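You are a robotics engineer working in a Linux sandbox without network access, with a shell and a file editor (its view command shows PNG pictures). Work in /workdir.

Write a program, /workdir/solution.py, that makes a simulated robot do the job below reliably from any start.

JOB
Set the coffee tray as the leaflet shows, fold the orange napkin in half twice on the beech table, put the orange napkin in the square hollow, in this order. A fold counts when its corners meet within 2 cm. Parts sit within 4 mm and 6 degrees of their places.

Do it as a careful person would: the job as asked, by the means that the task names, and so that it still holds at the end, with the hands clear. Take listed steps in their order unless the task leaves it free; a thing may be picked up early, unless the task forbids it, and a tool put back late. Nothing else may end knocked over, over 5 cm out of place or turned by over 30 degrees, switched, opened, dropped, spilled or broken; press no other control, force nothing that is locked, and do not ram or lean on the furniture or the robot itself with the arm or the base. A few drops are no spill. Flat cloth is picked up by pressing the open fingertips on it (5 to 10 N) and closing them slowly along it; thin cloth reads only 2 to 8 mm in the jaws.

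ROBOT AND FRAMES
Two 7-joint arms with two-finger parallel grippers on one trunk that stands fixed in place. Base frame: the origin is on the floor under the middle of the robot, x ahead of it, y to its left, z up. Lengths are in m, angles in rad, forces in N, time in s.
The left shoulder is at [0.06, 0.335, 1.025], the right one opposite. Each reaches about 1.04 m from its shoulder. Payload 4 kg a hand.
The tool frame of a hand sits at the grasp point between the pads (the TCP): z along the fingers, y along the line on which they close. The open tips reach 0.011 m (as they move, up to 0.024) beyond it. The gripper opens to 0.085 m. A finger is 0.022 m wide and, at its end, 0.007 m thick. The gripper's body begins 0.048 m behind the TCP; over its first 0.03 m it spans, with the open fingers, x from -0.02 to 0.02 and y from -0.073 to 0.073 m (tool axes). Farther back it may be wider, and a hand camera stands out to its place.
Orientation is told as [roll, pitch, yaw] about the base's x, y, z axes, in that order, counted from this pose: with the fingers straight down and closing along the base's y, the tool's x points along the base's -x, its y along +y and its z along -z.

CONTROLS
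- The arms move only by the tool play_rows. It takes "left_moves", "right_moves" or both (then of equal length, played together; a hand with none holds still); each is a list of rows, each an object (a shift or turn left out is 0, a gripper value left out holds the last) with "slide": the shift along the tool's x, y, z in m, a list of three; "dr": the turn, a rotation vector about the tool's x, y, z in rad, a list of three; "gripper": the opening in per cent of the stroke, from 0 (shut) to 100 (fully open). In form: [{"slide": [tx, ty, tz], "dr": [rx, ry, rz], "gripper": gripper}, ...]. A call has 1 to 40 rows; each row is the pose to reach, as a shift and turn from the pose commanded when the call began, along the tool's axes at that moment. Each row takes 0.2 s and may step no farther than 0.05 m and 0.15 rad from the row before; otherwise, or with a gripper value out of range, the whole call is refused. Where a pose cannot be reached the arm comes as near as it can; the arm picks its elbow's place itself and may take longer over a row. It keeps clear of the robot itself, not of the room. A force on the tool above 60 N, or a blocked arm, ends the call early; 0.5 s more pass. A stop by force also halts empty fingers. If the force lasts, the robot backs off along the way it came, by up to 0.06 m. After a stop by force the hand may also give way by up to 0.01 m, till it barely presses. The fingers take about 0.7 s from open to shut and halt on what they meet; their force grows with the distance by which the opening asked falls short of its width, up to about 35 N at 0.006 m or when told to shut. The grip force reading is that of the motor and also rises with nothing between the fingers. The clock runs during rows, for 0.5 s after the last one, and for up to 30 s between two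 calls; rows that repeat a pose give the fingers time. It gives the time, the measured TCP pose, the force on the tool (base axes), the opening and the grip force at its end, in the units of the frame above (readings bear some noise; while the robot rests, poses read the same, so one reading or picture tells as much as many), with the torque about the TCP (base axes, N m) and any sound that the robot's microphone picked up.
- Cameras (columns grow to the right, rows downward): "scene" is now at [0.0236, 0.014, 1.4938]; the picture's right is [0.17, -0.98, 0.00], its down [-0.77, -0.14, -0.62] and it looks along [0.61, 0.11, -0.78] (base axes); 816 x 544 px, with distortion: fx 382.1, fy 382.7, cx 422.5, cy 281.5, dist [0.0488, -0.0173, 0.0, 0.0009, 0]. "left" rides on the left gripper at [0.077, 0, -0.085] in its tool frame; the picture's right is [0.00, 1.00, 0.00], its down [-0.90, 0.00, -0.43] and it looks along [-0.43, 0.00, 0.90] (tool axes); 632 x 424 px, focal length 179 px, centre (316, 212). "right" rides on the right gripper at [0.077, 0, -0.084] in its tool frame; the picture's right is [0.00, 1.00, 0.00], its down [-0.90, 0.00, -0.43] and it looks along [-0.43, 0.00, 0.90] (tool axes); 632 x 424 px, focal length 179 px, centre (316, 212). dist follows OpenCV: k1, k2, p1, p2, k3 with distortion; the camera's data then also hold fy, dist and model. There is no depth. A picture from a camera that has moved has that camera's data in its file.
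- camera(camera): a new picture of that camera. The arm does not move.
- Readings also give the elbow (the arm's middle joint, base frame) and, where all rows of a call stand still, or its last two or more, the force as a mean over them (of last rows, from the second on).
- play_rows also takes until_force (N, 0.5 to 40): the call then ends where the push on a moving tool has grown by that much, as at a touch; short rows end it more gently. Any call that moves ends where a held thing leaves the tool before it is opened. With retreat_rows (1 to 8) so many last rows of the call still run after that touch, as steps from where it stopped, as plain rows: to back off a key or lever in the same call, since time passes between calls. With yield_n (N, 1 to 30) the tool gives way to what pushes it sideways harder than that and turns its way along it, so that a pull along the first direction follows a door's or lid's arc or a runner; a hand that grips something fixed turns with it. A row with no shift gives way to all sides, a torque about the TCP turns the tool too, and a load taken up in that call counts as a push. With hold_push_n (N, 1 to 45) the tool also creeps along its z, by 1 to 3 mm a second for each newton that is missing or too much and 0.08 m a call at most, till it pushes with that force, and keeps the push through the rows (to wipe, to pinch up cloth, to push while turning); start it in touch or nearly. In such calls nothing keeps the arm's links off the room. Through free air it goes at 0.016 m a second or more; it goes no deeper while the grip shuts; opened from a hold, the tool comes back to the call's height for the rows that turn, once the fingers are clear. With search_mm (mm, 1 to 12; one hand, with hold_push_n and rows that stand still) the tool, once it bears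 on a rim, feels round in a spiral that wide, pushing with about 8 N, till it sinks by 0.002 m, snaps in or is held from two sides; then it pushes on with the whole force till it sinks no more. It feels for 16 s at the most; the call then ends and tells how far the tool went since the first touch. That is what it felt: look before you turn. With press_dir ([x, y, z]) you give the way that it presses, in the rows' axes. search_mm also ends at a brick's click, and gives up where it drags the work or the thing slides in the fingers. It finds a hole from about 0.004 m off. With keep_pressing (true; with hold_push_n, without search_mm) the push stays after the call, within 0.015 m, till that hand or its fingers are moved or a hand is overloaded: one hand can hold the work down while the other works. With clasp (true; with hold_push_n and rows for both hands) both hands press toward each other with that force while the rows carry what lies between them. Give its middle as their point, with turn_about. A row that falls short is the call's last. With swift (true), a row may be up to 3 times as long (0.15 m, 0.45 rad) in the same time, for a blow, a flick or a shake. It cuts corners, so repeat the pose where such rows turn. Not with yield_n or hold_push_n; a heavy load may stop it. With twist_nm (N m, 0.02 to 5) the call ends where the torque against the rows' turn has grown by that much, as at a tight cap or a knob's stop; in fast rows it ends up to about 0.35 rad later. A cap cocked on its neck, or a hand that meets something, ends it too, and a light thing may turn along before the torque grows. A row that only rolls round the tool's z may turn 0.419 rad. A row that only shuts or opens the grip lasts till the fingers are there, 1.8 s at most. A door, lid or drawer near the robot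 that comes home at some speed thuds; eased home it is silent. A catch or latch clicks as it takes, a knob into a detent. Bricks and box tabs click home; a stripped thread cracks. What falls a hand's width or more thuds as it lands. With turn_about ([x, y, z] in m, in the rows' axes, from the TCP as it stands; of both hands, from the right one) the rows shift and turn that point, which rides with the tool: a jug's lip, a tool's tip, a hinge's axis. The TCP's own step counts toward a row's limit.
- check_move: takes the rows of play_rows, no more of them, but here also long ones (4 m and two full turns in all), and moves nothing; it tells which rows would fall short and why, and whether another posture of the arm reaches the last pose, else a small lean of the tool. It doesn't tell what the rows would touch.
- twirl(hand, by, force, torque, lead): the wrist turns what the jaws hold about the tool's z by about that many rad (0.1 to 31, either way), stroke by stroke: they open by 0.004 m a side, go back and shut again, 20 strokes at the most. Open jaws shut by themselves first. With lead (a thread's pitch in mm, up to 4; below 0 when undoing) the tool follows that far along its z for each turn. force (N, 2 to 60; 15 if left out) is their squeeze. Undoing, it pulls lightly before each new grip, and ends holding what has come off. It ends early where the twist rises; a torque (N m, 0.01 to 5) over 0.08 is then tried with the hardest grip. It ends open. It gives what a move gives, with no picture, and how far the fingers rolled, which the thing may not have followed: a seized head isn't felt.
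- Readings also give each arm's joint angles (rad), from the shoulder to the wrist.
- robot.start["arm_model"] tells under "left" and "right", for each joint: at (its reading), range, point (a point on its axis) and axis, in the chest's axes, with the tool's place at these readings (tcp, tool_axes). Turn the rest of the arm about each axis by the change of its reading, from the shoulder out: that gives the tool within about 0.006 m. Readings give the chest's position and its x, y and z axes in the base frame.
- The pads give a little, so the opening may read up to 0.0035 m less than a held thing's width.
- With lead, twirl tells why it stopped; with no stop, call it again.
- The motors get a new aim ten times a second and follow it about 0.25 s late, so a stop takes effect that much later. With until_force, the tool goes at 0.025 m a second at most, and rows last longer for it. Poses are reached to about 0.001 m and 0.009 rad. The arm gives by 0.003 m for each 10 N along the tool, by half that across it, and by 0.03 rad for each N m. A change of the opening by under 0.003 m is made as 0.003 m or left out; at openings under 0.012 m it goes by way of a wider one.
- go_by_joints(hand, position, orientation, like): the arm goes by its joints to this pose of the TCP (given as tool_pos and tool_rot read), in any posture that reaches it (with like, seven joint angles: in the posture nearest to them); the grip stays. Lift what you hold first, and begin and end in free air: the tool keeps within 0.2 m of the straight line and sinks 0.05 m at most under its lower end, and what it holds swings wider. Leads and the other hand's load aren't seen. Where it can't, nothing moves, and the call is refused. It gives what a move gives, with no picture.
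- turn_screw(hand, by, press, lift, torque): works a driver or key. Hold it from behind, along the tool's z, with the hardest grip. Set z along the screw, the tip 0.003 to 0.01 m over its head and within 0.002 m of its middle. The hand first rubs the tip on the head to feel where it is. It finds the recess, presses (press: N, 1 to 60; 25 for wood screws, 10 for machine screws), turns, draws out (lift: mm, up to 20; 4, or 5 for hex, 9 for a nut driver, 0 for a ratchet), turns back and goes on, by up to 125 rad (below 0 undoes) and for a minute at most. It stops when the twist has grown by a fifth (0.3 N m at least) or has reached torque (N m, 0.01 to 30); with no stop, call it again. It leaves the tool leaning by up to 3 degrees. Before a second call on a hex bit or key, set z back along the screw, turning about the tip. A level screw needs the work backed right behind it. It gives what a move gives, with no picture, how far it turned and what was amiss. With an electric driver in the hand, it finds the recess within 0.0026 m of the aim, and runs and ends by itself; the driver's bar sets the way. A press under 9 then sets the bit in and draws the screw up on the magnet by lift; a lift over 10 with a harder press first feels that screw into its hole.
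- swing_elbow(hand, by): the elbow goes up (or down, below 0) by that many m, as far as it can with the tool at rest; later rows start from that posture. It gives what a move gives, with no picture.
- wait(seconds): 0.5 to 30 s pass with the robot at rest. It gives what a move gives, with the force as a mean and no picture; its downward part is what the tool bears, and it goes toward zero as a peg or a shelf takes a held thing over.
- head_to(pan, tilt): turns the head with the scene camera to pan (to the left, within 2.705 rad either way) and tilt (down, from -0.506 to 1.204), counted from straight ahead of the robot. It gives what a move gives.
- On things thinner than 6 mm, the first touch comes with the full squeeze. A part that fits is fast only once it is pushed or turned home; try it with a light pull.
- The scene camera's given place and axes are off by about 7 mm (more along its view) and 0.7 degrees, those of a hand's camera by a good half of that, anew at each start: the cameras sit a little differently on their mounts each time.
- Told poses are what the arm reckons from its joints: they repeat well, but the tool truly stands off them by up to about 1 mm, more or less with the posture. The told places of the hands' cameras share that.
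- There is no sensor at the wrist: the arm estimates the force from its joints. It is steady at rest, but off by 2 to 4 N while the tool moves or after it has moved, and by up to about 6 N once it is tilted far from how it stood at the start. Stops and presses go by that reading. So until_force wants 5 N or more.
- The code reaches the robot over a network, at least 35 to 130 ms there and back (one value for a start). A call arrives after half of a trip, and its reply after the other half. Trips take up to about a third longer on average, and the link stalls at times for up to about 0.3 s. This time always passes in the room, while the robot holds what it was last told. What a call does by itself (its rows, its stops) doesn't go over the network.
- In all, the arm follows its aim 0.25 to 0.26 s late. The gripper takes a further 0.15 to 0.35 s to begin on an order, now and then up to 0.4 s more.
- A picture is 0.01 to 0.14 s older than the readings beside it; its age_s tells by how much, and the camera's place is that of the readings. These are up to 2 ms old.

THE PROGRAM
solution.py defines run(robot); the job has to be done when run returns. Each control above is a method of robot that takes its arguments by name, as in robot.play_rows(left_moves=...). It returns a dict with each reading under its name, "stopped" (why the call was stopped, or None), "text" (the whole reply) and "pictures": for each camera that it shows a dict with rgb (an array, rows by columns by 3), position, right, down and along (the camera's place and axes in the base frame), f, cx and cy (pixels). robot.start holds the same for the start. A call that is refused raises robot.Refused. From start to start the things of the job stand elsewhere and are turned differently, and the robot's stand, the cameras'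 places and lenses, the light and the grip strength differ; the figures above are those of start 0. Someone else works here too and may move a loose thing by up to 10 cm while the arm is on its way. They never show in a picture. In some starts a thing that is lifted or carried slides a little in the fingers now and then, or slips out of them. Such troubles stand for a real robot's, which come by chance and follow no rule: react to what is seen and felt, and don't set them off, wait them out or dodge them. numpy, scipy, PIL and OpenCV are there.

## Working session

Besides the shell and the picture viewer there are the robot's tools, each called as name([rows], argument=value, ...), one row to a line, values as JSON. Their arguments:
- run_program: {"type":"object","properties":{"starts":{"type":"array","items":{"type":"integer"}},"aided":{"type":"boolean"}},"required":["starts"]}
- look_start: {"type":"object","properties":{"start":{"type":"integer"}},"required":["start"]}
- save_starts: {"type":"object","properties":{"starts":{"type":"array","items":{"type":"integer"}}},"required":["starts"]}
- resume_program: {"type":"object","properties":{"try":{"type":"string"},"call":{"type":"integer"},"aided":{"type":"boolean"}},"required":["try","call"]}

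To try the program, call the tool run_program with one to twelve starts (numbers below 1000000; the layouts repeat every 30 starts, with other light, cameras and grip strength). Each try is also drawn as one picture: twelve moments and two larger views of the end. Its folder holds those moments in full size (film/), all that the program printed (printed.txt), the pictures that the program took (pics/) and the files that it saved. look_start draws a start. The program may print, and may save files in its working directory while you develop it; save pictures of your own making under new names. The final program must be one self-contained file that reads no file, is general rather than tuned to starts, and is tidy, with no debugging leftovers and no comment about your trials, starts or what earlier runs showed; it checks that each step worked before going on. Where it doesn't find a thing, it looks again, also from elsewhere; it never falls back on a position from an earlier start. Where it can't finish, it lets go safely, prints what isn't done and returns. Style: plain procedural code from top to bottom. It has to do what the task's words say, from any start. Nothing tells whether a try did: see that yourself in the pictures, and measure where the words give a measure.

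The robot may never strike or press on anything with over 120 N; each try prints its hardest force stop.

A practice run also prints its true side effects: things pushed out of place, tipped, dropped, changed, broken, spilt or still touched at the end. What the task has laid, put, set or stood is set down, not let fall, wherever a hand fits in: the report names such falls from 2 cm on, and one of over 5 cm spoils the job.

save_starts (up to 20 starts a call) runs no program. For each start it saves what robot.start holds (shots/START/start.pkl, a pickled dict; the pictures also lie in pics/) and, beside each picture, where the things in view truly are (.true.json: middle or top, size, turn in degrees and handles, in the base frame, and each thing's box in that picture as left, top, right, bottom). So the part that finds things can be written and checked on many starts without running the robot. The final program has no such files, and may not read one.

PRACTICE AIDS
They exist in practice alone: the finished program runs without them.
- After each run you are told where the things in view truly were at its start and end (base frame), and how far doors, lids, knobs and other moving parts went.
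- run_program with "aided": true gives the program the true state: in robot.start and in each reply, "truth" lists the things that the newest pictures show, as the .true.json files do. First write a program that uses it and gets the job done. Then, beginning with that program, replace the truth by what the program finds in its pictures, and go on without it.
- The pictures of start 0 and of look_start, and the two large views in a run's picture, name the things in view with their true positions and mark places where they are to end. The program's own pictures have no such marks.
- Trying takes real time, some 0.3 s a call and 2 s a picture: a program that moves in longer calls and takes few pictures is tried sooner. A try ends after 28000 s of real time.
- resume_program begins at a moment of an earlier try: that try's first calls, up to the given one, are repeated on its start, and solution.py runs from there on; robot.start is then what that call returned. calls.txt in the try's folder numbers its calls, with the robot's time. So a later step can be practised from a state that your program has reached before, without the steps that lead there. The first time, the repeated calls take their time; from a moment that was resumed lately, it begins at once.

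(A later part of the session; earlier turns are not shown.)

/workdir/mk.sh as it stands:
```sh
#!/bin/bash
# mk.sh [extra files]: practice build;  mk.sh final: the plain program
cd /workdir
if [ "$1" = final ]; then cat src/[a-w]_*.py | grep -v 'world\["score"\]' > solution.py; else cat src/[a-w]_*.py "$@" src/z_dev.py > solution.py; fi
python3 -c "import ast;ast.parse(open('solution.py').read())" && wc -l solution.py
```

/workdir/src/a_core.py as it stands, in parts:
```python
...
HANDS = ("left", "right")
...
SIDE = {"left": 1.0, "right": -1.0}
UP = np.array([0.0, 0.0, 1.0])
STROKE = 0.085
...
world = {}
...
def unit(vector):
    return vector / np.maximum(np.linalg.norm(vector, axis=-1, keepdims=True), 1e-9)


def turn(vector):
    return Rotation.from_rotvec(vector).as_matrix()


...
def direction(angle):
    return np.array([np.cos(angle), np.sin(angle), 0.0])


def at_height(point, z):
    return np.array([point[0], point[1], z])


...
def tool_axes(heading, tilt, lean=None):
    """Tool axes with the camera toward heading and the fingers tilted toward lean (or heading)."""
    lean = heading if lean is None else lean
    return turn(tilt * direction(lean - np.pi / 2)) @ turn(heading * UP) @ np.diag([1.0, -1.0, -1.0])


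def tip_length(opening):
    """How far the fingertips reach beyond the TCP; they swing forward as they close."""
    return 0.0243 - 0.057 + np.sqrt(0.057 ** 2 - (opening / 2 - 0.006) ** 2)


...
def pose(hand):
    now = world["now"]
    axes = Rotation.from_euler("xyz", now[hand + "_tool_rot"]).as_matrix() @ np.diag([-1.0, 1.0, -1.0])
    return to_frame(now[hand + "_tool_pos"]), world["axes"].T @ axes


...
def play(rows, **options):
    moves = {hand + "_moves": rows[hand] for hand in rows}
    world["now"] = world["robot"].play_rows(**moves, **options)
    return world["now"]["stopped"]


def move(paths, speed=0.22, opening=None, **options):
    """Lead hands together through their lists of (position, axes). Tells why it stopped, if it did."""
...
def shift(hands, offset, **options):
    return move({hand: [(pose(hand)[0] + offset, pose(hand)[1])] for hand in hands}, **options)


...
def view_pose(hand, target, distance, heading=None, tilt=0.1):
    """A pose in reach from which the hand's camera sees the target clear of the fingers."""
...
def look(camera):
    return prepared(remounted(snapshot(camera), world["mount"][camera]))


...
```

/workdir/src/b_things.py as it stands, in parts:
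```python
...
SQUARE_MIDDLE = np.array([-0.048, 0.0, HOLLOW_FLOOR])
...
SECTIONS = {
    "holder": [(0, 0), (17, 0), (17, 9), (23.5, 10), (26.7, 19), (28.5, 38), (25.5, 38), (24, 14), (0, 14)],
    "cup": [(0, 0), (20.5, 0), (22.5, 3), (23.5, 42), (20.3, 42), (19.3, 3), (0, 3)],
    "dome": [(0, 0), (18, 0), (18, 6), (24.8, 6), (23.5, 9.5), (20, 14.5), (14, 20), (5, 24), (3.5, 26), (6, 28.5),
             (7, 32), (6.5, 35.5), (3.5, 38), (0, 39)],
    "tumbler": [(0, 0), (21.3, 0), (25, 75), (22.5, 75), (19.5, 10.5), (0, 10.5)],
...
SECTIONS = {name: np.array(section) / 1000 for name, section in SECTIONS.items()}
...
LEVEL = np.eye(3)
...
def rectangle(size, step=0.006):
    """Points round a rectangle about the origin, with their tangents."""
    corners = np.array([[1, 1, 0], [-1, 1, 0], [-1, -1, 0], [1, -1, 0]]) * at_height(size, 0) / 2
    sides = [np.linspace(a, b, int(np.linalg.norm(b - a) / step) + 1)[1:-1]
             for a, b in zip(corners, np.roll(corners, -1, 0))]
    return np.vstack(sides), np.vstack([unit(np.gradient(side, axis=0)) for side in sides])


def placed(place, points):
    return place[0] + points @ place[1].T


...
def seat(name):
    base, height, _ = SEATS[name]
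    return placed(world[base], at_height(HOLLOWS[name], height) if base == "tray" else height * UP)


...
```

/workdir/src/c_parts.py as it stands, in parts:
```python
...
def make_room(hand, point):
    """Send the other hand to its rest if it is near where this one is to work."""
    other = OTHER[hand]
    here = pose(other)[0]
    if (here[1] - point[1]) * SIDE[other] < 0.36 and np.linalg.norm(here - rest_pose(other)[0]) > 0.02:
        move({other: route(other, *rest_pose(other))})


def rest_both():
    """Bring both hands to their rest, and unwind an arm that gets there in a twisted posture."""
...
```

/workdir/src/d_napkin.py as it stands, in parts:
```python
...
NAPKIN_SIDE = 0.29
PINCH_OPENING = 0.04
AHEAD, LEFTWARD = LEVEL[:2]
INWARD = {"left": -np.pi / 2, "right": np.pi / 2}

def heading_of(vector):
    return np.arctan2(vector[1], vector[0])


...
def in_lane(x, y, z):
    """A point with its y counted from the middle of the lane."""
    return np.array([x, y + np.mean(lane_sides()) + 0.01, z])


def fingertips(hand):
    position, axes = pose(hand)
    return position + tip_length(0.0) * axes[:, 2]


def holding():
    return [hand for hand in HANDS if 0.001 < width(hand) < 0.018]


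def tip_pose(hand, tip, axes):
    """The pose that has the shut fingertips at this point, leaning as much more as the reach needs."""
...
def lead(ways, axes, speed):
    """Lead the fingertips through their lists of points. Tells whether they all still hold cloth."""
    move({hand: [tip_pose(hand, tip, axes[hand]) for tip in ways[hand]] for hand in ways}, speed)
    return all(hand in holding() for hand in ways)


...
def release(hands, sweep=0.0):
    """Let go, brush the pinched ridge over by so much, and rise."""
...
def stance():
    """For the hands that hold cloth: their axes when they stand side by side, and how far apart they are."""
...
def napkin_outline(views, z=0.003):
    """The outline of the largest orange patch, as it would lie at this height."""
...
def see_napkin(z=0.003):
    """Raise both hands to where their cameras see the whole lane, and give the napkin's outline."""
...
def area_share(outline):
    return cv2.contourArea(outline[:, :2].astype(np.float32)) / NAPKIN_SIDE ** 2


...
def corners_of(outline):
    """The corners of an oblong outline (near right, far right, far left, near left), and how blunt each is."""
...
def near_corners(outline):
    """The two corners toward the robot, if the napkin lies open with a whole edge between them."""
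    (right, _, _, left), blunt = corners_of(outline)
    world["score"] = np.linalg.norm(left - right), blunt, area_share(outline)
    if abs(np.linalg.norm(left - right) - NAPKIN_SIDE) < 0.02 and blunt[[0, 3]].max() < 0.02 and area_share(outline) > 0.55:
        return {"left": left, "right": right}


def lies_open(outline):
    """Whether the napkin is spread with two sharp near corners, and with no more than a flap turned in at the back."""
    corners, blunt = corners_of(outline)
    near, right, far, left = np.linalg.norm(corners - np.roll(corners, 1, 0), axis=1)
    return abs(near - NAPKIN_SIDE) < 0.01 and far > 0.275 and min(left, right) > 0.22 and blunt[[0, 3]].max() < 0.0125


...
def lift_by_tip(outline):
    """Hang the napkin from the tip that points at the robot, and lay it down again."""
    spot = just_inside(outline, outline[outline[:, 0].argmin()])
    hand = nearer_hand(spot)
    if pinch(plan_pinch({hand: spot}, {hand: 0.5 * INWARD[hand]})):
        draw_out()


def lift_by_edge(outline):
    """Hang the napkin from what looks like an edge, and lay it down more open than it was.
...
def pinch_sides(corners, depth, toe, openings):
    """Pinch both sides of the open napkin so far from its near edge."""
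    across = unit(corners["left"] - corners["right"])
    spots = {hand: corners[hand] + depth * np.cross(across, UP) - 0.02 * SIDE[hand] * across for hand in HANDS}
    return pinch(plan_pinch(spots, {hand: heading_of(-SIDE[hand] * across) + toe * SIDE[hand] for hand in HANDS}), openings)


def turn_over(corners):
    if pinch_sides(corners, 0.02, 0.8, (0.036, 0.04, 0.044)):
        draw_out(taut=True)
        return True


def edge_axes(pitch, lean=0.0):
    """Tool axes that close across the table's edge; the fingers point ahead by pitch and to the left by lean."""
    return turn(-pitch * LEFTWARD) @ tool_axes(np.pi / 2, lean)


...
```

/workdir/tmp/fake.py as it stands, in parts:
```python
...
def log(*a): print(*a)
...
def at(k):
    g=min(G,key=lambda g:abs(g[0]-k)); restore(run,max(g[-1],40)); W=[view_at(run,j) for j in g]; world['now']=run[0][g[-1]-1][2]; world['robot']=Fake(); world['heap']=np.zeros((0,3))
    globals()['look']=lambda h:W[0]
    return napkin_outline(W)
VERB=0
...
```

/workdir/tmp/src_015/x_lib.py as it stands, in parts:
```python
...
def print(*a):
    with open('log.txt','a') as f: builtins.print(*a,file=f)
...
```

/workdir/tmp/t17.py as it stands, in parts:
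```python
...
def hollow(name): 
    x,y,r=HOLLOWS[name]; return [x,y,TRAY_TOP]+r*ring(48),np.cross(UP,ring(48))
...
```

```bash
cd /workdir && python3 - <<'EOF'
s=open('src/d_napkin.py').read()
head=s[:s.index('def edge_axes')]
tail='''def stroke(ways, gap, opening, headings=INWARD):
    """Lead the fingertips along these points, so close over the ground that they push creases flat."""
    paths = {}
    for hand, way in ways.items():
        poses = [tip_pose(hand, point + gap * UP, tool_axes(headings[hand], 0.0)) for point in [way[0] + 0.04 * UP, *way]]
        paths[hand] = [(position + (opening / 2 + 0.007) * abs(axes[2, 1]) * UP
                        + (tip_length(0.0) - tip_length(opening)) * axes[:, 2], axes) for position, axes in poses]
    move({hand: paths[hand][:1] for hand in ways}, opening=opening)
    move({hand: paths[hand][1:] for hand in ways}, 0.08)


def smooth_corners(corners):
    """Stroke the creases out of the two near corners of the spread napkin."""
    across = unit(corners["left"] - corners["right"])
    steps = np.array([(0.036, 0.045), (-0.012, -0.004)])
    stroke({hand: corners[hand] + steps @ [np.cross(across, UP), -SIDE[hand] * across] for hand in HANDS}, V["iron"], 0.022,
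           dict.fromkeys(HANDS, heading_of(across) - np.pi / 2))


def spread_napkin():
    """Work the napkin till it lies spread in the lane, and give its near corners."""
    last = None
    for _ in range(24):
        outline = see_napkin()
        corners = near_corners(outline)
        world["score"] = late() and 1 / 0
        if corners and lies_open(outline) and last == "smoothed":
            return corners
        if corners and lies_open(outline) and (last == "turned" or area_share(outline) > 0.96):
            last = "smoothed"
            smooth_corners(corners)
        elif corners:
            last = "turned" if turn_over(corners) else None
        elif area_share(outline) < 0.25 and last != "tip":
            last = "tip"
            lift_by_tip(outline)
        else:
            last = None
            lift_by_edge(outline)


def edge_axes(heading, lean, pitch=1.35):
    """Tool axes that close across the table's edge; the fingers point to the left by lean and ahead by pitch."""
    return turn(-pitch * LEFTWARD) @ tool_axes(heading, lean, np.pi / 2)


def edge_pose(axes, x, y, z, opening=EDGE_OPENING):
    """The pose that has the front of the lower finger's pad here."""
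    across = axes[:, 1] * np.sign(axes[2, 1])
    return [x - 0.011 * abs(axes[0, 0]), y, z] + opening / 2 * across - tip_length(opening) * axes[:, 2], axes


def reach_under(hand, y, axes):
    """Bring the lower finger up along the table's edge, so that it bears whatever sticks out there."""
    move({hand: [edge_pose(axes, -0.05, y, z) for z in (np.clip(fingertips(hand)[2], 0.0, 0.05), -0.032)]}, opening=EDGE_OPENING)
    way = (-0.0005, -0.032), (-0.0005, -0.024), (-0.005, -0.012), (-0.0005, -0.006)
    move({hand: [edge_pose(axes, x, y, z) for x, z in way]}, 0.06)


def clamp(hand, y, axes):
    """Bring the upper finger down on all the layers that the lower one bears. Tells whether it holds them."""
    position, frame = pose(hand)
    play({hand: [{"slide": ((edge_pose(axes, -0.0005, y, 0.002, opening)[0] - position) @ frame).tolist(),
                  "gripper": 100 * opening / STROKE} for opening in np.linspace(EDGE_OPENING, 0.0, 11)[1:]]})
    return hand in holding()


def let_slide(*hands):
    """Open a little and draw the fingers back from under the edge that they held."""
    shift(hands, 0.003 * UP, speed=0.01, opening=0.014)
    move({hand: [(pose(hand)[0] - 0.015 * AHEAD - length * pose(hand)[1][:, 2], pose(hand)[1]) for length in (0.02, 0.045)]
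          for hand in hands}, 0.1, opening=0.014)


def sides_at(outline, x):
    """The y of the outline's left and right side this far from the table's edge."""
    gaps = np.abs(outline[:, 0] - x)
    across = outline[gaps < gaps.min() + 0.012, 1]
    return across.max(), across.min()


def front_at(outline, y):
    """The x of the outline's near side at this y."""
    gaps = np.abs(outline[:, 1] - y)
    return outline[gaps < gaps.min() + 0.008, 0].min()


def measures(outline):
    """The depth and the width of an oblong outline, and how much of that oblong it fills."""
    corners = corners_of(outline)[0]
    near, right, far, left = np.linalg.norm(corners - np.roll(corners, 1, 0), axis=1)
    return np.array([left, right, near, far, area_share(outline) / max(area_share(corners), 0.01)])


def fold_once(corners):
    """Lift the napkin by its middle line, so that its halves hang together, and lay them down; keep hold of it."""
    if not pinch_sides(corners, NAPKIN_SIDE / 2 - 0.002, 0.0, [PINCH_OPENING]):
        return False
    axes, span = stance()
    ways = {hand: [in_lane(x, span / 2 * SIDE[hand], z) for x, z in
                   ((0.17, 0.18), (-0.06, 0.18), (-0.06, 0.05), (end - 0.04, 0.04), (end, 0.008))]
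            for hand, end in zip(HANDS, (0.112 + 0.7 * V["push"], 0.132))}
    return lead(ways, axes, 0.17)


def fold_again():
    """Take both left corners at the table's edge, and lay that end on the right end, watching where that lies."""
    goals = {"left": fingertips("right") + [-0.003, 0.0, 0.007]}
    release(["right"], 0.02)
    outline = napkin_outline([look(hand) for hand in HANDS])
    world["score"] = result("fold1", measures(outline))
    left, right = sides_at(outline, 0.015)
    hold = "right", left - V["inset"], edge_axes(np.pi / 2, 0.0)
    move({"right": [(in_lane(-0.04, -0.06, 0.11), edge_axes(np.pi / 2, 0.0, 0.9))]})
    reach_under(*hold)
    if V["push"]:
        move({"left": [(pose("left")[0] - [x, 0.0, 0.004], pose("left")[1]) for x in (0.002, V["push"])]}, 0.04)
    if not clamp(*hold):
        return False
    starts = {hand: fingertips(hand) for hand in HANDS}
    offset = front_at(outline, right + 0.01) - front_at(outline, left - 0.01) + V["push"]
    goals["right"] = np.array([starts["right"][0] + offset - 0.003, right + V["inset"], 0.017])
    slip = 0.0
    for shares in (np.linspace(0, 0.875, 8)[1:], [0.96], [1.0]):
        if len(shares) == 1:
            seen = sides_at(napkin_outline([look("right")]), 0.015)[1]
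            slip += np.clip(seen - right - slip, -0.015, 0.012)
            world["score"] = log("ends", right, seen, slip, offset)
        paths = {hand: [] for hand in HANDS}
        for share in shares:
            rise = 1 - abs(2 * share - 1)
            axes = {"left": tool_axes(np.pi * (share - 0.5), 0.3, -np.pi / 2 - 0.9 * share),
                    "right": edge_axes(np.pi * (0.5 - share), 0.0, 1.35 - 0.35 * rise - 0.1 * share)}
            for hand in HANDS:
                tip = starts[hand] + share * (goals[hand] + slip * LEFTWARD - starts[hand]) + 0.113 * rise * UP
                paths[hand].append(tip_pose(hand, tip, axes[hand]))
        move(paths, 0.15)
    held = len(holding()) == 2
    let_slide("right")
    release(["left"], 0.025)
    return held


def see_folded(point, hand):
    """The outline of the folded napkin that lies about this point."""
    move({hand: [view_pose(hand, point, 0.24)]}, opening=STROKE)
    return napkin_outline([look(hand)], point[2] + 0.006) + point[2] * UP


def press_on(hand, way, by=np.zeros(3), angle=0.0):
    """Stroke along these points with the open fingertips, press on the last, and slide and turn the cloth by so much."""
    stroke({hand: way}, 0.008, STROKE, {hand: -angle / 2})
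    axes = pose(hand)[1]
    shares = np.r_[np.zeros(3), np.linspace(0, 1, int(np.linalg.norm(by) / 0.008 + abs(angle) / 0.05) + 2)]
    play({hand: [{"slide": (share * by @ axes).tolist(), "dr": (share * angle * axes[2]).tolist()} for share in shares]},
         hold_push_n=5)
    shift([hand], 0.05 * UP, speed=0.1)


def stroke_corners(outline):
    """Stroke the near side of the folded napkin flat, out to its corners."""
    corner = at_height(corners_of(outline)[0][0], outline[0, 2]) + (STROKE / 2 + 0.014) * LEFTWARD
    press_on("right", [corner + 0.045 * AHEAD, corner + 0.002 * AHEAD])


def slide_folded(hand, outline, depth, goal, heading):
    """Press on the folded napkin this far from its near side, and slide it till the middle of that side is at the goal."""
    right, _, _, left = corners_of(outline)[0]
    middle, ahead = at_height((left + right) / 2, goal[2]), np.cross(unit(left - right), UP)
    angle = heading - heading_of(ahead)
    press_on(hand, [middle + depth * ahead], goal - middle + depth * (direction(heading) - ahead), angle)


def put_napkin(outline):
    """Slide the near side over the table's edge, take all layers at both its ends, and lay the napkin in the hollow."""
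    right, _, _, left = corners_of(outline)[0][:, 1]
    leans = {"left": -0.75, "right": 0.1}
    holds = {hand: (hand, y, edge_axes(-np.pi / 2, leans[hand])) for hand, y in zip(HANDS, (left - 0.024, right + V["inner"]))}
    reach_under(*holds["right"])
    slide_folded("left", outline, 0.07, np.array([-V["bite"], (left + right) / 2, 0.0]), -0.03)
    if not clamp(*holds["right"]):
        return False
    reach_under(*holds["left"])
    if not clamp(*holds["left"]):
        return False
    half = (fingertips("left")[1] - fingertips("right")[1]) / 2
    lead({hand: fingertips(hand) + [[0.045, 0.0, 0.06]] for hand in HANDS}, {hand: edge_axes(-np.pi / 2, leans[hand], 0.9) for hand in HANDS}, 0.12)
    world["score"] = look("right"), look("left")
    way = np.array([(0.0, 0.0, 0.16), (0.085, 0.0, 0.145), (0.085, 0.0, 0.13), (0.06, 0.0, 0.105), (-0.042, 0.0, 0.013)])
    axes = {hand: world["tray"][1] @ edge_axes(-np.pi / 2, leans[hand], pitch) for hand, pitch in zip(HANDS, (0.6, 0.75))}
    lead({hand: fingertips(hand) + [[0.025, 0.0, 0.04], [0.065, 0.0, 0.1]] for hand in HANDS}, axes, 0.12)
    held = lead({hand: placed(world["tray"], SQUARE_MIDDLE + way + half * SIDE[hand] * LEFTWARD) for hand in HANDS}, axes, 0.12)
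    let_slide(*HANDS)
    move({hand: [tip_pose(hand, fingertips(hand) + [0.04, 0.07 * SIDE[hand], 0.12], edge_axes(-np.pi / 2, leans[hand] / 2, 0.2))]
          for hand in HANDS})
    return held


def fold_napkin(corners):
    """Fold the spread napkin twice. Gives its outline if it came out square."""
    if not (fold_once(corners) and fold_again()):
        return None
    outline = see_folded(in_lane(0.07, -0.08, 0.0), "left")
    world["score"] = result("fold2", measures(outline))
    return outline


def settle_napkin():
    """Smooth the napkin in the hollow and slide it to the middle. Tells whether it lies folded within the rim."""
    middle, ahead = placed(world["tray"], SQUARE_MIDDLE), world["tray"][1][:, 0]
    make_room("right", middle)
    outline = see_folded(middle, "right")
    world["score"] = result("put", measures(outline))
    stroke_corners(outline)
    outline = see_folded(middle, "right")
    world["score"] = result("stroked", measures(outline))
    slide_folded("right", outline, 0.045, middle - measures(outline)[:2].mean() / 2 * ahead, heading_of(ahead))
    outline = see_folded(middle, "right")
    world["score"] = result("end", measures(outline))
    return outline
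'''
head=head.replace("PINCH_OPENING = 0.04\n","PINCH_OPENING = 0.04\nEDGE_OPENING = 0.055\n")
open('src/d_napkin.py','w').write(head+tail)
EOF
cat > src/x10.py <<'EOF'


TRACE = 'fold_once fold_again put_napkin reach_under clamp let_slide smooth_corners settle_napkin'.split()
V = dict(skew=0, gap=0.02, sweep=0.05, low=0.005, bite=0.027, iron=0.004, push=0.018, inset=0.011, inner=0.016)
def result(*a): pass
def late(): return False
def run(robot):
    world.clear()
    world.update(robot=robot, now=robot.start, axes=LEVEL, origin=np.array([0.478, TRUTH['walnut coffee tray']['centre'][1] + 0.3, 0.74]), set={}, heap=np.zeros((0, 3)))
    world['tray'] = np.array([0.202, -0.3, 0.0]), LEVEL; world['blue tray'] = np.array([0.2, 0.33, 0.0]), LEVEL; pts = []
    for n in SECTIONS: world[n] = seat(n), LEVEL
    G = globals(); _play = play
    def p(*a, **k):
        r = _play(*a, **k); log('      J', *[np.round(world['now'][h + '_joint angles'], 1).tolist() for h in a[0]]); return r
    G['play'] = p; G['look'] = lambda h: None; G['holding'] = lambda: list(HANDS); G['width'] = lambda h: 0.002
    def box(x0, x1, y0, y1): G['napkin_outline'] = lambda *a: rectangle(np.array([x1 - x0, y1 - y0]), 0.0015)[0] + [(x0 + x1) / 2, (y0 + y1) / 2, 0]
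    box(0.05, 0.34, -0.14, 0.15); c = near_corners(see_napkin()); smooth_corners(c); see_napkin()
    fold_once(c); box(0.0, 0.14, -0.14, 0.15); fold_again(); box(0.0, 0.15, -0.145, 0.01)
    put_napkin(see_folded(in_lane(0.07, -0.08, 0.0), "left")); box(0.085, 0.235, -0.375, -0.225); settle_napkin(); rest_both()
EOF
./mk.sh src/x10.py; cat > tmp/fk.py <<'EOF'
V=dict(skew=0, gap=0.02, sweep=0.05, low=0.005, bite=0.027, iron=0.004, push=0.018, inset=0.011, inner=0.016); VERB=1
def result(*a): print(a)
o=at(100); smooth_corners(near_corners(o)); print(fold_once(near_corners(o))); o=at(109); print(fold_again()); o=at(126); o=see_folded(in_lane(0.07,-0.08,0.),'left'); print(measures(o))
print(put_napkin(o)); at(137); settle_napkin()
EOF
python3 tmp/fake.py 025_start11 "exec(open('tmp/fk.py').read())" 2>&1 | tail -70
```

```text
1789 solution.py
    l [199 138  76] h-1.7 z[-0.03 -0.29]  r [ 169 -117   76] h1.5 z[0.03 0.29] 
    l [199 138   6] h-1.7 z[-0.03 -0.29]  r [ 169 -117    6] h1.5 z[0.03 0.29] 
    l [199 138   6] h-1.7 z[-0.03 -0.29]  r [ 169 -117    6] h1.5 z[0.03 0.29] 
    l [199 138  24] h-1.7 z[-0.03 -0.29]  r [ 169 -117   24] h1.5 z[0.03 0.29] 
    l [125 130  11] h-1.6 z[ 0.  -0.3]  r [ 132 -126   11] h1.6 z[-0.   0.3] 
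True
    r [ 159 -159   12] h1.6 z[0.  0.3] 
    r [ 189 -159   12] h1.6 z[0.  0.3] 
    r [ 189 -159   72] h1.6 z[0.  0.3] 
('fold1', array([0.1187, 0.1395, 0.177 , 0.1712, 1.0171]))
    r [-21 -58  95] h1.6 z[ 0.78 -0.  ] 
    r [-40 105  -6] h1.6 z[ 0.98 -0.  ] 
    r [  9 105  20] h1.6 z[0.98 0.  ] 
    l [142  94   7] h-1.6 z[ 0.  -0.3] 
    r [ -1 105   2] h1.6 z[0.98 0.  ] 
    l [ 155 -127   49] h1.2 z[-0.21 -0.21]  r [ 17 -28  47] h-1.4 z[0.92 0.  ] 
ends -0.05750000000002031 -0.05750000000002031 0.0 0.022500000000000003
    l [ 156 -145   33] h0.3 z[-0.22 -0.19]  r [ 18 -38  30] h-0.8 z[0.94 0.  ] 
    l [ 156 -149   30] h1.5 z[-0.22 -0.19]  r [ 18 -40  27] h-1.5 z[ 0.94 -0.  ] 
ends -0.05750000000002031 -0.05750000000002031 0.0 0.022500000000000003
    l [ 156 -157   22] h0.7 z[-0.23 -0.18]  r [ 19 -46  18] h-1.2 z[ 0.95 -0.  ] 
    l [ 156 -159   21] h1.6 z[-0.23 -0.18]  r [ 19 -47  17] h-1.6 z[ 0.95 -0.  ] 
    r [ 19 -47  20] h-1.3 z[ 0.95 -0.  ] 
    r [ 19 -47  20] h-1.6 z[ 0.95 -0.  ] 
    r [-11 -47  26] h-1.3 z[ 0.95 -0.  ] 
    r [-39 -47  34] h-1.6 z[ 0.95 -0.  ] 
    l [ 156 -159   21] h1.6 z[-0.23 -0.18] 
    l [ 187 -159   23] h0.7 z[-0.19 -0.21] 
    l [ 191 -159   23] h1.6 z[-0.18 -0.21] 
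    l [ 191 -159   77] h0.9 z[-0.18 -0.21] 
    l [ 191 -159   83] h1.6 z[-0.18 -0.21] FAR
True
    l [ 21 -55 124] h-0.4 z[ 0.09 -0.04] 
[0.1531 0.1383 0.1479 0.1547 0.9416]
    r [ -41 -166   -6] h-1.5 z[0.97 0.1 ] 
    r [   3 -166   -6] h-1.3 z[0.97 0.1 ] 
    r [   8 -166   20] h-1.5 z[0.97 0.1 ] 
    l [  48 -101   35] h0.1 z[0. 0.] 
    l [  48 -101   -5] h0.1 z[0. 0.] 
    l [  43 -111   -5] h-0.1 z[0. 0.] 
    l [  43 -111   45] h-0.1 z[0. 0.] 
    r [  -2 -166    2] h-1.5 z[0.97 0.1 ] 
    l [-49 -62  -6] h-2.3 z[ 0.71 -0.68] FAR
    l [ -5 -62  -6] h-2.2 z[ 0.71 -0.68] 
    l [  1 -62  20] h-2.3 z[ 0.71 -0.68] FAR
    l [ -8 -59   2] h-2.3 z[ 0.71 -0.68] FAR
    l [ 29 -60  55] h-0.7 z[ 0.54 -0.66] FAR r [  35 -166   51] h-0.6 z[0.83 0.1 ] 
    l [ 37 -59  67] h-2.1 z[ 0.49 -0.64]  r [  43 -166   63] h-1.5 z[0.78 0.1 ] 
    l [ 58 -59 106] h-0.8 z[ 0.42 -0.68]  r [  65 -166   97] h-0.8 z[0.69 0.1 ] 
    l [102 -59 173] h-2.1 z[ 0.41 -0.68]  r [ 108 -166  163] h-1.5 z[0.68 0.1 ] 
    l [ 149 -230  174] h-1.2 z[ 0.41 -0.68]  r [ 149 -337  168] h-1.0 z[0.68 0.1 ] 
    l [ 113 -251   27] h-2.1 z[ 0.41 -0.68]  r [ 112 -358   22] h-1.5 z[0.68 0.1 ] 
    l [ 113 -251   30] h-2.1 z[ 0.41 -0.68]  r [ 112 -358   25] h-1.5 z[0.68 0.1 ] 
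    l [  79 -220   57] h-2.1 z[ 0.41 -0.68]  r [  67 -362   58] h-1.5 z[0.68 0.1 ] FAR
    l [ 119 -150  181] h-1.6 z[ 0.18 -0.37]  r [ 107 -432  178] h-1.6 z[0.2  0.05] 
True
    r [ 104 -323  132] h0.4 z[0.09 0.03] 
('put', array([0.1515, 0.1455, 0.1548, 0.156 , 0.9796]))
    r [ 137 -324   43] h0.0 z[0. 0.] 
    r [  94 -324    3] h0.0 z[0. 0.] 
    r [  94 -324    3] h0.0 z[0. 0.] 
    r [  94 -324   53] h0.0 z[0. 0.] 
    r [ 104 -323  132] h0.4 z[0.09 0.03] 
('stroked', array([0.1515, 0.1455, 0.1548, 0.156 , 0.9796]))
    r [ 132 -300   43] h0.0 z[0. 0.] 
    r [ 132 -300    3] h0.0 z[0. 0.] 
    r [ 125 -305    3] h-0.0 z[0. 0.] 
    r [ 125 -305   53] h-0.0 z[0. 0.] 
    r [ 104 -323  132] h0.4 z[0.09 0.03] 
('end', array([0.1515, 0.1455, 0.1548, 0.156 , 0.9796]))
```

run_program(starts=[0,10,19], aided=true)

```text
start 0: the program ran to its end; ended at 84 s after 33 calls; force stops 0; side effects: none; picture: runs/029_start0/film.png
truly, at the start (base frame, m): copper cup holder middle [0.625, 0.381, 0.763], turned -91.0 degrees; porcelain cup middle [0.626, 0.466, 0.765], turned -91.0 degrees; copper dome middle [0.735, 0.38, 0.763], turned -91.0 degrees; teal tumbler middle [0.746, 0.463, 0.781], turned -91.0 degrees; brass sweet dish middle [0.762, 0.544, 0.761], turned -91.0 degrees; pink sweet middle [0.612, 0.547, 0.752], turned -91.0 degrees; brass dish lid middle [0.687, 0.545, 0.76], turned -91.0 degrees; orange napkin middle [0.672, 0.165, 0.762], its own corners [[0.668, 0.162, 0.74], [0.771, 0.199, 0.741], [0.711, 0.127, 0.783], [0.548, 0.16, 0.741]], 22% lying open; beech table top [0.88, 0.13, 0.74], turned -90.0 degrees; square hollow top [0.632, -0.17, 0.748], turned -90.0 degrees; blue cup tray middle [0.686, 0.46, 0.747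], turned -91.0 degrees; walnut coffee tray middle [0.68, -0.17, 0.748], turned -90.0 degrees
truly, at the end (base frame, m): copper cup holder middle [0.625, 0.381, 0.763], turned -91.0 degrees; porcelain cup middle [0.626, 0.466, 0.765], turned -91.0 degrees; copper dome middle [0.735, 0.38, 0.763], turned -91.0 degrees; teal tumbler middle [0.746, 0.463, 0.781], turned -91.0 degrees; brass sweet dish middle [0.762, 0.544, 0.761], turned -91.0 degrees; pink sweet middle [0.612, 0.547, 0.752], turned -91.0 degrees; brass dish lid middle [0.687, 0.545, 0.76], turned -91.0 degrees; orange napkin middle [0.672, 0.165, 0.762], its own corners [[0.668, 0.162, 0.74], [0.771, 0.199, 0.741], [0.711, 0.127, 0.783], [0.548, 0.16, 0.741]], 22% lying open; beech table top [0.88, 0.13, 0.74], turned -90.0 degrees; square hollow top [0.632, -0.17, 0.748], turned -90.0 degrees; walnut coffee tray middle [0.68, -0.17, 0.748], turned -90.0 degrees; blue cup tray middle [0.686, 0.46, 0.747], turned -91.0 degrees
, **k); log('      J', *[np.round(world['now'][h + '_joint angles'], 1).tolist() for h in a[0]]); return r
  File "solution.py", line 142, in play
    world["now"] = world["robot"].play_rows(**moves, **options)
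                   ~~~~~~~~~~~~~~~~~~~~~~~~^^^^^^^^^^^^^^^^^^^^
  File "solution.py", line 1752, in call
    out = getattr(s.r, n)(**kw)
           ~~~~~~~~~~~~^^
Refused: row 1 steps farther than a row can; nothing moved

real 126 clock 84.2

start 10: the program crashed; ended at 0 s after 0 calls; force stops 0; side effects: none; picture: runs/029_start10/film.png
truly, at the start (base frame, m): copper cup holder middle [0.615, 0.469, 0.763], turned -152.0 degrees; porcelain cup middle [0.631, 0.56, 0.765], turned -89.0 degrees; copper dome middle [0.743, 0.478, 0.763], turned -89.0 degrees; teal tumbler middle [0.751, 0.561, 0.781], turned -89.0 degrees; brass sweet dish middle [0.764, 0.644, 0.761], turned -89.0 degrees; pink sweet middle [0.614, 0.64, 0.752], turned -89.0 degrees; brass dish lid middle [0.689, 0.642, 0.76], turned -89.0 degrees; orange napkin middle [0.628, 0.19, 0.758], its own corners [[0.615, 0.189, 0.741], [0.704, 0.242, 0.741], [0.628, 0.129, 0.76], [0.492, 0.183, 0.741]], 21% lying open; beech table top [0.88, 0.23, 0.74], turned -90.0 degrees; square hollow top [0.632, -0.07, 0.748], turned -90.0 degrees; blue cup tray middle [0.691, 0.557, 0.747], turned -89.0 degrees
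truly, at the end (base frame, m): copper cup holder middle [0.615, 0.469, 0.763], turned -152.0 degrees; porcelain cup middle [0.631, 0.56, 0.765], turned -89.0 degrees; copper dome middle [0.743, 0.478, 0.763], turned -89.0 degrees; teal tumbler middle [0.751, 0.561, 0.781], turned -89.0 degrees; brass sweet dish middle [0.764, 0.644, 0.761], turned -89.0 degrees; pink sweet middle [0.614, 0.64, 0.752], turned -89.0 degrees; brass dish lid middle [0.689, 0.642, 0.76], turned -89.0 degrees; orange napkin middle [0.628, 0.19, 0.758], its own corners [[0.615, 0.189, 0.741], [0.704, 0.242, 0.741], [0.628, 0.129, 0.76], [0.492, 0.183, 0.741]], 21% lying open; beech table top [0.88, 0.23, 0.74], turned -90.0 degrees; square hollow top [0.632, -0.07, 0.748], turned -90.0 degrees; blue cup tray middle [0.691, 0.557, 0.747], turned -89.0 degrees
Traceback (most recent call last):
  File "solution.py", line 1787, in run
    try: _run(Spy(robot))
         ~~~~^^^^^^^^^^^^
  File "solution.py", line 1710, in run
    world.update(robot=robot, now=robot.start, axes=LEVEL, origin=np.array([0.478, TRUTH['walnut coffee tray']['centre'][1] + 0.3, 0.74]), set={}, heap=np.zeros((0, 3)))
                                                                                   ~~~~~^^^^^^^^^^^^^^^^^^^^^^
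KeyError: 'walnut coffee tray'

Traceback (most recent call last):
  File "solution.py", line 1789, in run
    print('real', round(time.time() - T0), 'clock', world['now']['clock'])
                                                    ~~~~~^^^^^^^
KeyError: 'now'

start 19: the program ran to its end; ended at 81 s after 33 calls; force stops 0; side effects: none; picture: runs/029_start19/film.png
truly, at the start (base frame, m): copper cup holder middle [0.604, 0.343, 0.763], turned -95.0 degrees; porcelain cup middle [0.632, 0.421, 0.765], turned -157.0 degrees; copper dome middle [0.713, 0.333, 0.763], turned -95.0 degrees; teal tumbler middle [0.731, 0.415, 0.781], turned -95.0 degrees; brass sweet dish middle [0.753, 0.495, 0.761], turned -95.0 degrees; pink sweet middle [0.604, 0.508, 0.752], turned -95.0 degrees; brass dish lid middle [0.678, 0.502, 0.76], turned -95.0 degrees; orange napkin middle [0.684, 0.075, 0.766], its own corners [[0.687, 0.065, 0.744], [0.787, 0.084, 0.742], [0.694, 0.035, 0.785], [0.566, 0.087, 0.741]], 20% lying open; beech table top [0.88, 0.08, 0.74], turned -90.0 degrees; square hollow top [0.632, -0.22, 0.748], turned -90.0 degrees; blue cup tray middle [0.671, 0.417, 0.747], turned -95.0 degrees; walnut coffee tray middle [0.68, -0.22, 0.748], turned -90.0 degrees
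truly, at the end (base frame, m): copper cup holder middle [0.604, 0.343, 0.763], turned -95.0 degrees; porcelain cup middle [0.632, 0.421, 0.765], turned -157.0 degrees; copper dome middle [0.713, 0.333, 0.763], turned -95.0 degrees; teal tumbler middle [0.731, 0.415, 0.781], turned -95.0 degrees; brass sweet dish middle [0.753, 0.495, 0.761], turned -95.0 degrees; pink sweet middle [0.604, 0.508, 0.752], turned -95.0 degrees; brass dish lid middle [0.678, 0.502, 0.76], turned -95.0 degrees; orange napkin middle [0.684, 0.075, 0.766], its own corners [[0.687, 0.065, 0.744], [0.787, 0.084, 0.742], [0.694, 0.035, 0.785], [0.566, 0.087, 0.741]], 20% lying open; beech table top [0.88, 0.08, 0.74], turned -90.0 degrees; square hollow top [0.632, -0.22, 0.748], turned -90.0 degrees; walnut coffee tray middle [0.68, -0.22, 0.748], turned -90.0 degrees; blue cup tray middle [0.671, 0.417, 0.747], turned -95.0 degrees
, **k); log('      J', *[np.round(world['now'][h + '_joint angles'], 1).tolist() for h in a[0]]); return r
  File "solution.py", line 142, in play
    world["now"] = world["robot"].play_rows(**moves, **options)
                   ~~~~~~~~~~~~~~~~~~~~~~~~^^^^^^^^^^^^^^^^^^^^
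  File "solution.py", line 1752, in call
    out = getattr(s.r, n)(**kw)
           ~~~~~~~~~~~~^^
Refused: row 1 steps farther than a row can; nothing moved

real 119 clock 80.6
```

```bash
cd /workdir && for s in 0 10 19; do echo == $s; grep -v TRUE runs/029_start$s/log.txt | grep -A1 "MISS\|reach\b\|Trace\|Error\|stop" | cut -c1-260; done; grep -v TRUE runs/029_start10/log.txt | sed -n '/> fold_again/,$p' | cut -c1-170
```

```text
== 0
  #7 t31/44  L8 [192.7, 134.7, 25.7] R(h-1.57 t0.30) F[-3, 1, 7] w0.0 MISS5 R8 [193.5, -122.6, 26.2] R(h1.57 t0.30) F[-5, 0, 7] w0.0 MISS6 
        J [0.4, 1.1, 0.1, 0.9, -0.4, 1.0, 1.4] [-0.2, 1.1, -0.4, 1.2, 0.1, 0.9, 1.6]
  #8 t33/48  L6 [193.2, 134.6, 39.4] R(h-1.57 t0.30) F[0, 1, -2] w0.0 MISS4 R6 [193.7, -124.0, 38.1] R(h1.57 t0.30) F[-2, -1, -1] w0.0 MISS6 
        J [0.4, 1.1, 0.1, 0.9, -0.4, 1.0, 1.4] [-0.2, 1.0, -0.4, 1.2, 0.1, 1.0, 1.6]
--
   #14 t49/74  R7 [-61.0, 119.8, 82.8] R(h1.57 t1.31) F[2, 2, -2] w54.7 MISS86 right hand out of reach, approached as far as the arm can: row 5 (row 5: the arm would meet the robot's body; short by 0.019 m and 0.052 rad)
         J [1.6, 1.3, 0.3, 1.3, 1.2, 1.1, -0.9]
--
  #18 t65/98  L28 [127.8, -45.3, 96.6] R(h0.78 t0.30) F[-1, 1, 0] w0.0 MISS40 R28 [-10.3, -52.8, 95.6] R(h-1.05 t1.08) F[0, 1, -2] w0.0 MISS58 right hand out of reach, approached as far as the arm can: row 24 (row 24: joint 6, 7 at its end (1 is at the shoulde
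        J [0.4, 1.0, 0.2, 1.1, -0.5, 1.3, -0.9] [0.6, 1.4, -1.2, 1.9, 2.3, 2.1, -3.1]
--
  #19 t66/101  L7 [128.0, -52.0, 90.8] R(h0.88 t0.30) F[-1, 1, 0] w0.0 MISS60 R7 [-9.0, -53.0, 95.2] R(h-1.05 t1.08) F[-1, 2, -2] w0.0 MISS89 right hand out of reach, approached as far as the arm can: row 1 (row 1: joint 6, 7 at its end (1 is at the shoulder);
        J [0.4, 1.0, 0.2, 1.1, -0.5, 1.3, -1.0] [0.6, 1.4, -1.2, 1.9, 2.3, 2.0, -3.1]
--
  #20 t66/103  L8 [129.8, -59.1, 85.3] R(h0.97 t0.30) F[-1, 0, 1] w0.0 MISS64 R8 [-8.3, -52.8, 95.3] R(h-1.05 t1.08) F[0, 1, -3] w0.0 MISS104 right hand out of reach, approached as far as the arm can: row 1 (row 1: joint 6, 7 at its end (1 is at the shoulder);
        J [0.4, 1.0, 0.3, 1.0, -0.5, 1.3, -1.1] [0.6, 1.4, -1.2, 1.9, 2.3, 2.0, -3.1]
--
   #22 t69/106  R4 [-11.5, -52.3, 99.7] R(h-1.05 t1.08) F[0, 2, -2] w14.1 MISS55 right hand out of reach, approached as far as the arm can: row 1 (row 1: joint 6, 7 at its end (1 is at the shoulder); short by 0.014 m and 0.0 rad)
         J [0.6, 1.4, -1.2, 1.9, 2.3, 2.1, -3.1]
--
   #27 t77/117  R10 [-10.1, -52.2, 99.6] R(h-1.05 t1.07) F[1, 1, -2] w55.0 MISS139 right hand out of reach, approached as far as the arm can: row 1 (row 1: joint 6, 7 at its end (1 is at the shoulder); short by 0.012 m and 0.105 rad)
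         J [0.6, 1.4, -1.2, 1.9, 2.3, 2.0, -3.1]
   #28 t78/118  R15 [-10.2, -52.2, 99.5] R(h-1.05 t1.07) F[1, 2, -2] w55.0 MISS108 right hand out of reach, approached as far as the arm can: row 1 (row 1: joint 6, 7 at its end (1 is at the shoulder); short by 0.011 m and 0.087 rad)
         J [0.6, 1.4, -1.2, 1.9, 2.3, 2.0, -3.1]
--
  #31 t83/125  L8 [44.5, -69.3, 10.5] R(h-0.01 t0.00) F[3, 1, 5] w85.1 MISS8 
        J [0.6, 0.9, 0.2, 1.5, -0.2, 0.7, -0.4]
--
   Traceback (most recent call last):
  File "solution.py", line 1787, in run
== 10
 Traceback (most recent call last):
  File "solution.py", line 1787, in run
--
KeyError: 'walnut coffee tray'

== 19
  #7 t31/43  L8 [194.2, 135.5, 26.1] R(h-1.57 t0.30) F[-2, 2, 7] w0.0 R8 [193.0, -124.3, 26.6] R(h1.57 t0.30) F[-2, -3, 8] w0.0 MISS4 
        J [0.2, 1.1, -0.2, 1.0, -0.2, 0.9, 1.4] [-0.2, 1.1, -0.5, 1.2, 0.1, 0.9, 1.4]
  #8 t32/47  L6 [193.2, 135.3, 39.4] R(h-1.57 t0.30) F[1, 0, 0] w0.0 MISS5 R6 [192.7, -124.6, 41.3] R(h1.57 t0.30) F[0, -1, 0] w0.0 
        J [0.2, 1.1, -0.2, 1.0, -0.2, 1.0, 1.3] [-0.2, 1.1, -0.5, 1.2, 0.1, 0.9, 1.4]
--
  #18 t61/91  L28 [127.0, -36.8, 104.1] R(h0.68 t0.30) F[0, 0, -1] w0.0 MISS52 R28 [-10.4, -46.2, 101.0] R(h-0.96 t1.07) F[-1, -2, 1] w0.0 MISS66 right hand out of reach, approached as far as the arm can: row 23 (row 23: joint 6, 7 at its end (1 is at the shou
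        J [0.4, 1.0, 0.1, 1.0, -0.4, 1.3, -0.9] [0.5, 1.4, -1.2, 2.0, 2.2, 2.0, -3.1]
--
  #19 t62/93  L8 [128.5, -44.4, 98.0] R(h0.78 t0.30) F[-3, 2, 0] w0.0 MISS71 R8 [-9.3, -46.0, 100.7] R(h-0.97 t1.07) F[-1, -1, 1] w0.0 MISS98 right hand out of reach, approached as far as the arm can: row 1 (row 1: joint 6, 7 at its end (1 is at the shoulder);
        J [0.4, 1.0, 0.1, 1.0, -0.4, 1.3, -1.0] [0.5, 1.4, -1.2, 2.0, 2.2, 2.1, -3.1]
--
  #20 t63/95  L9 [128.4, -51.9, 91.8] R(h0.86 t0.30) F[-1, 0, 1] w0.0 MISS75 R9 [-9.4, -46.1, 100.5] R(h-0.97 t1.07) F[-1, -1, 1] w0.0 MISS112 right hand out of reach, approached as far as the arm can: row 1 (row 1: joint 6, 7 at its end (1 is at the shoulder)
        J [0.4, 1.0, 0.2, 0.9, -0.4, 1.3, -1.1] [0.5, 1.4, -1.2, 2.0, 2.2, 2.1, -3.1]
--
   #22 t65/98  R4 [-12.2, -45.6, 104.5] R(h-0.96 t1.06) F[1, -2, 0] w14.1 MISS55 right hand out of reach, approached as far as the arm can: row 1 (row 1: joint 6, 7 at its end (1 is at the shoulder); short by 0.014 m and 0.0 rad)
         J [0.5, 1.4, -1.2, 2.0, 2.2, 2.1, -3.1]
--
   #27 t73/110  R11 [-11.3, -46.0, 104.7] R(h-0.96 t1.06) F[1, -2, 0] w55.2 MISS146 right hand out of reach, approached as far as the arm can: row 1 (row 1: joint 6, 7 at its end (1 is at the shoulder); short by 0.012 m and 0.105 rad)
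         J [0.5, 1.4, -1.2, 2.0, 2.2, 2.0, -3.1]
   #28 t74/110  R16 [-10.5, -45.8, 104.3] R(h-0.97 t1.06) F[0, -2, 0] w55.2 MISS116 right hand out of reach, approached as far as the arm can: row 1 (row 1: joint 6, 7 at its end (1 is at the shoulder); short by 0.011 m and 0.087 rad)
         J [0.5, 1.4, -1.2, 2.0, 2.2, 2.0, -3.1]
--
  #31 t79/117  L8 [44.9, -69.8, 10.6] R(h-0.01 t0.00) F[5, 0, 4] w85.3 MISS9 
        J [0.7, 0.9, 0.1, 1.4, -0.1, 0.8, -0.5]
--
   Traceback (most recent call last):
  File "solution.py", line 1787, in run
```

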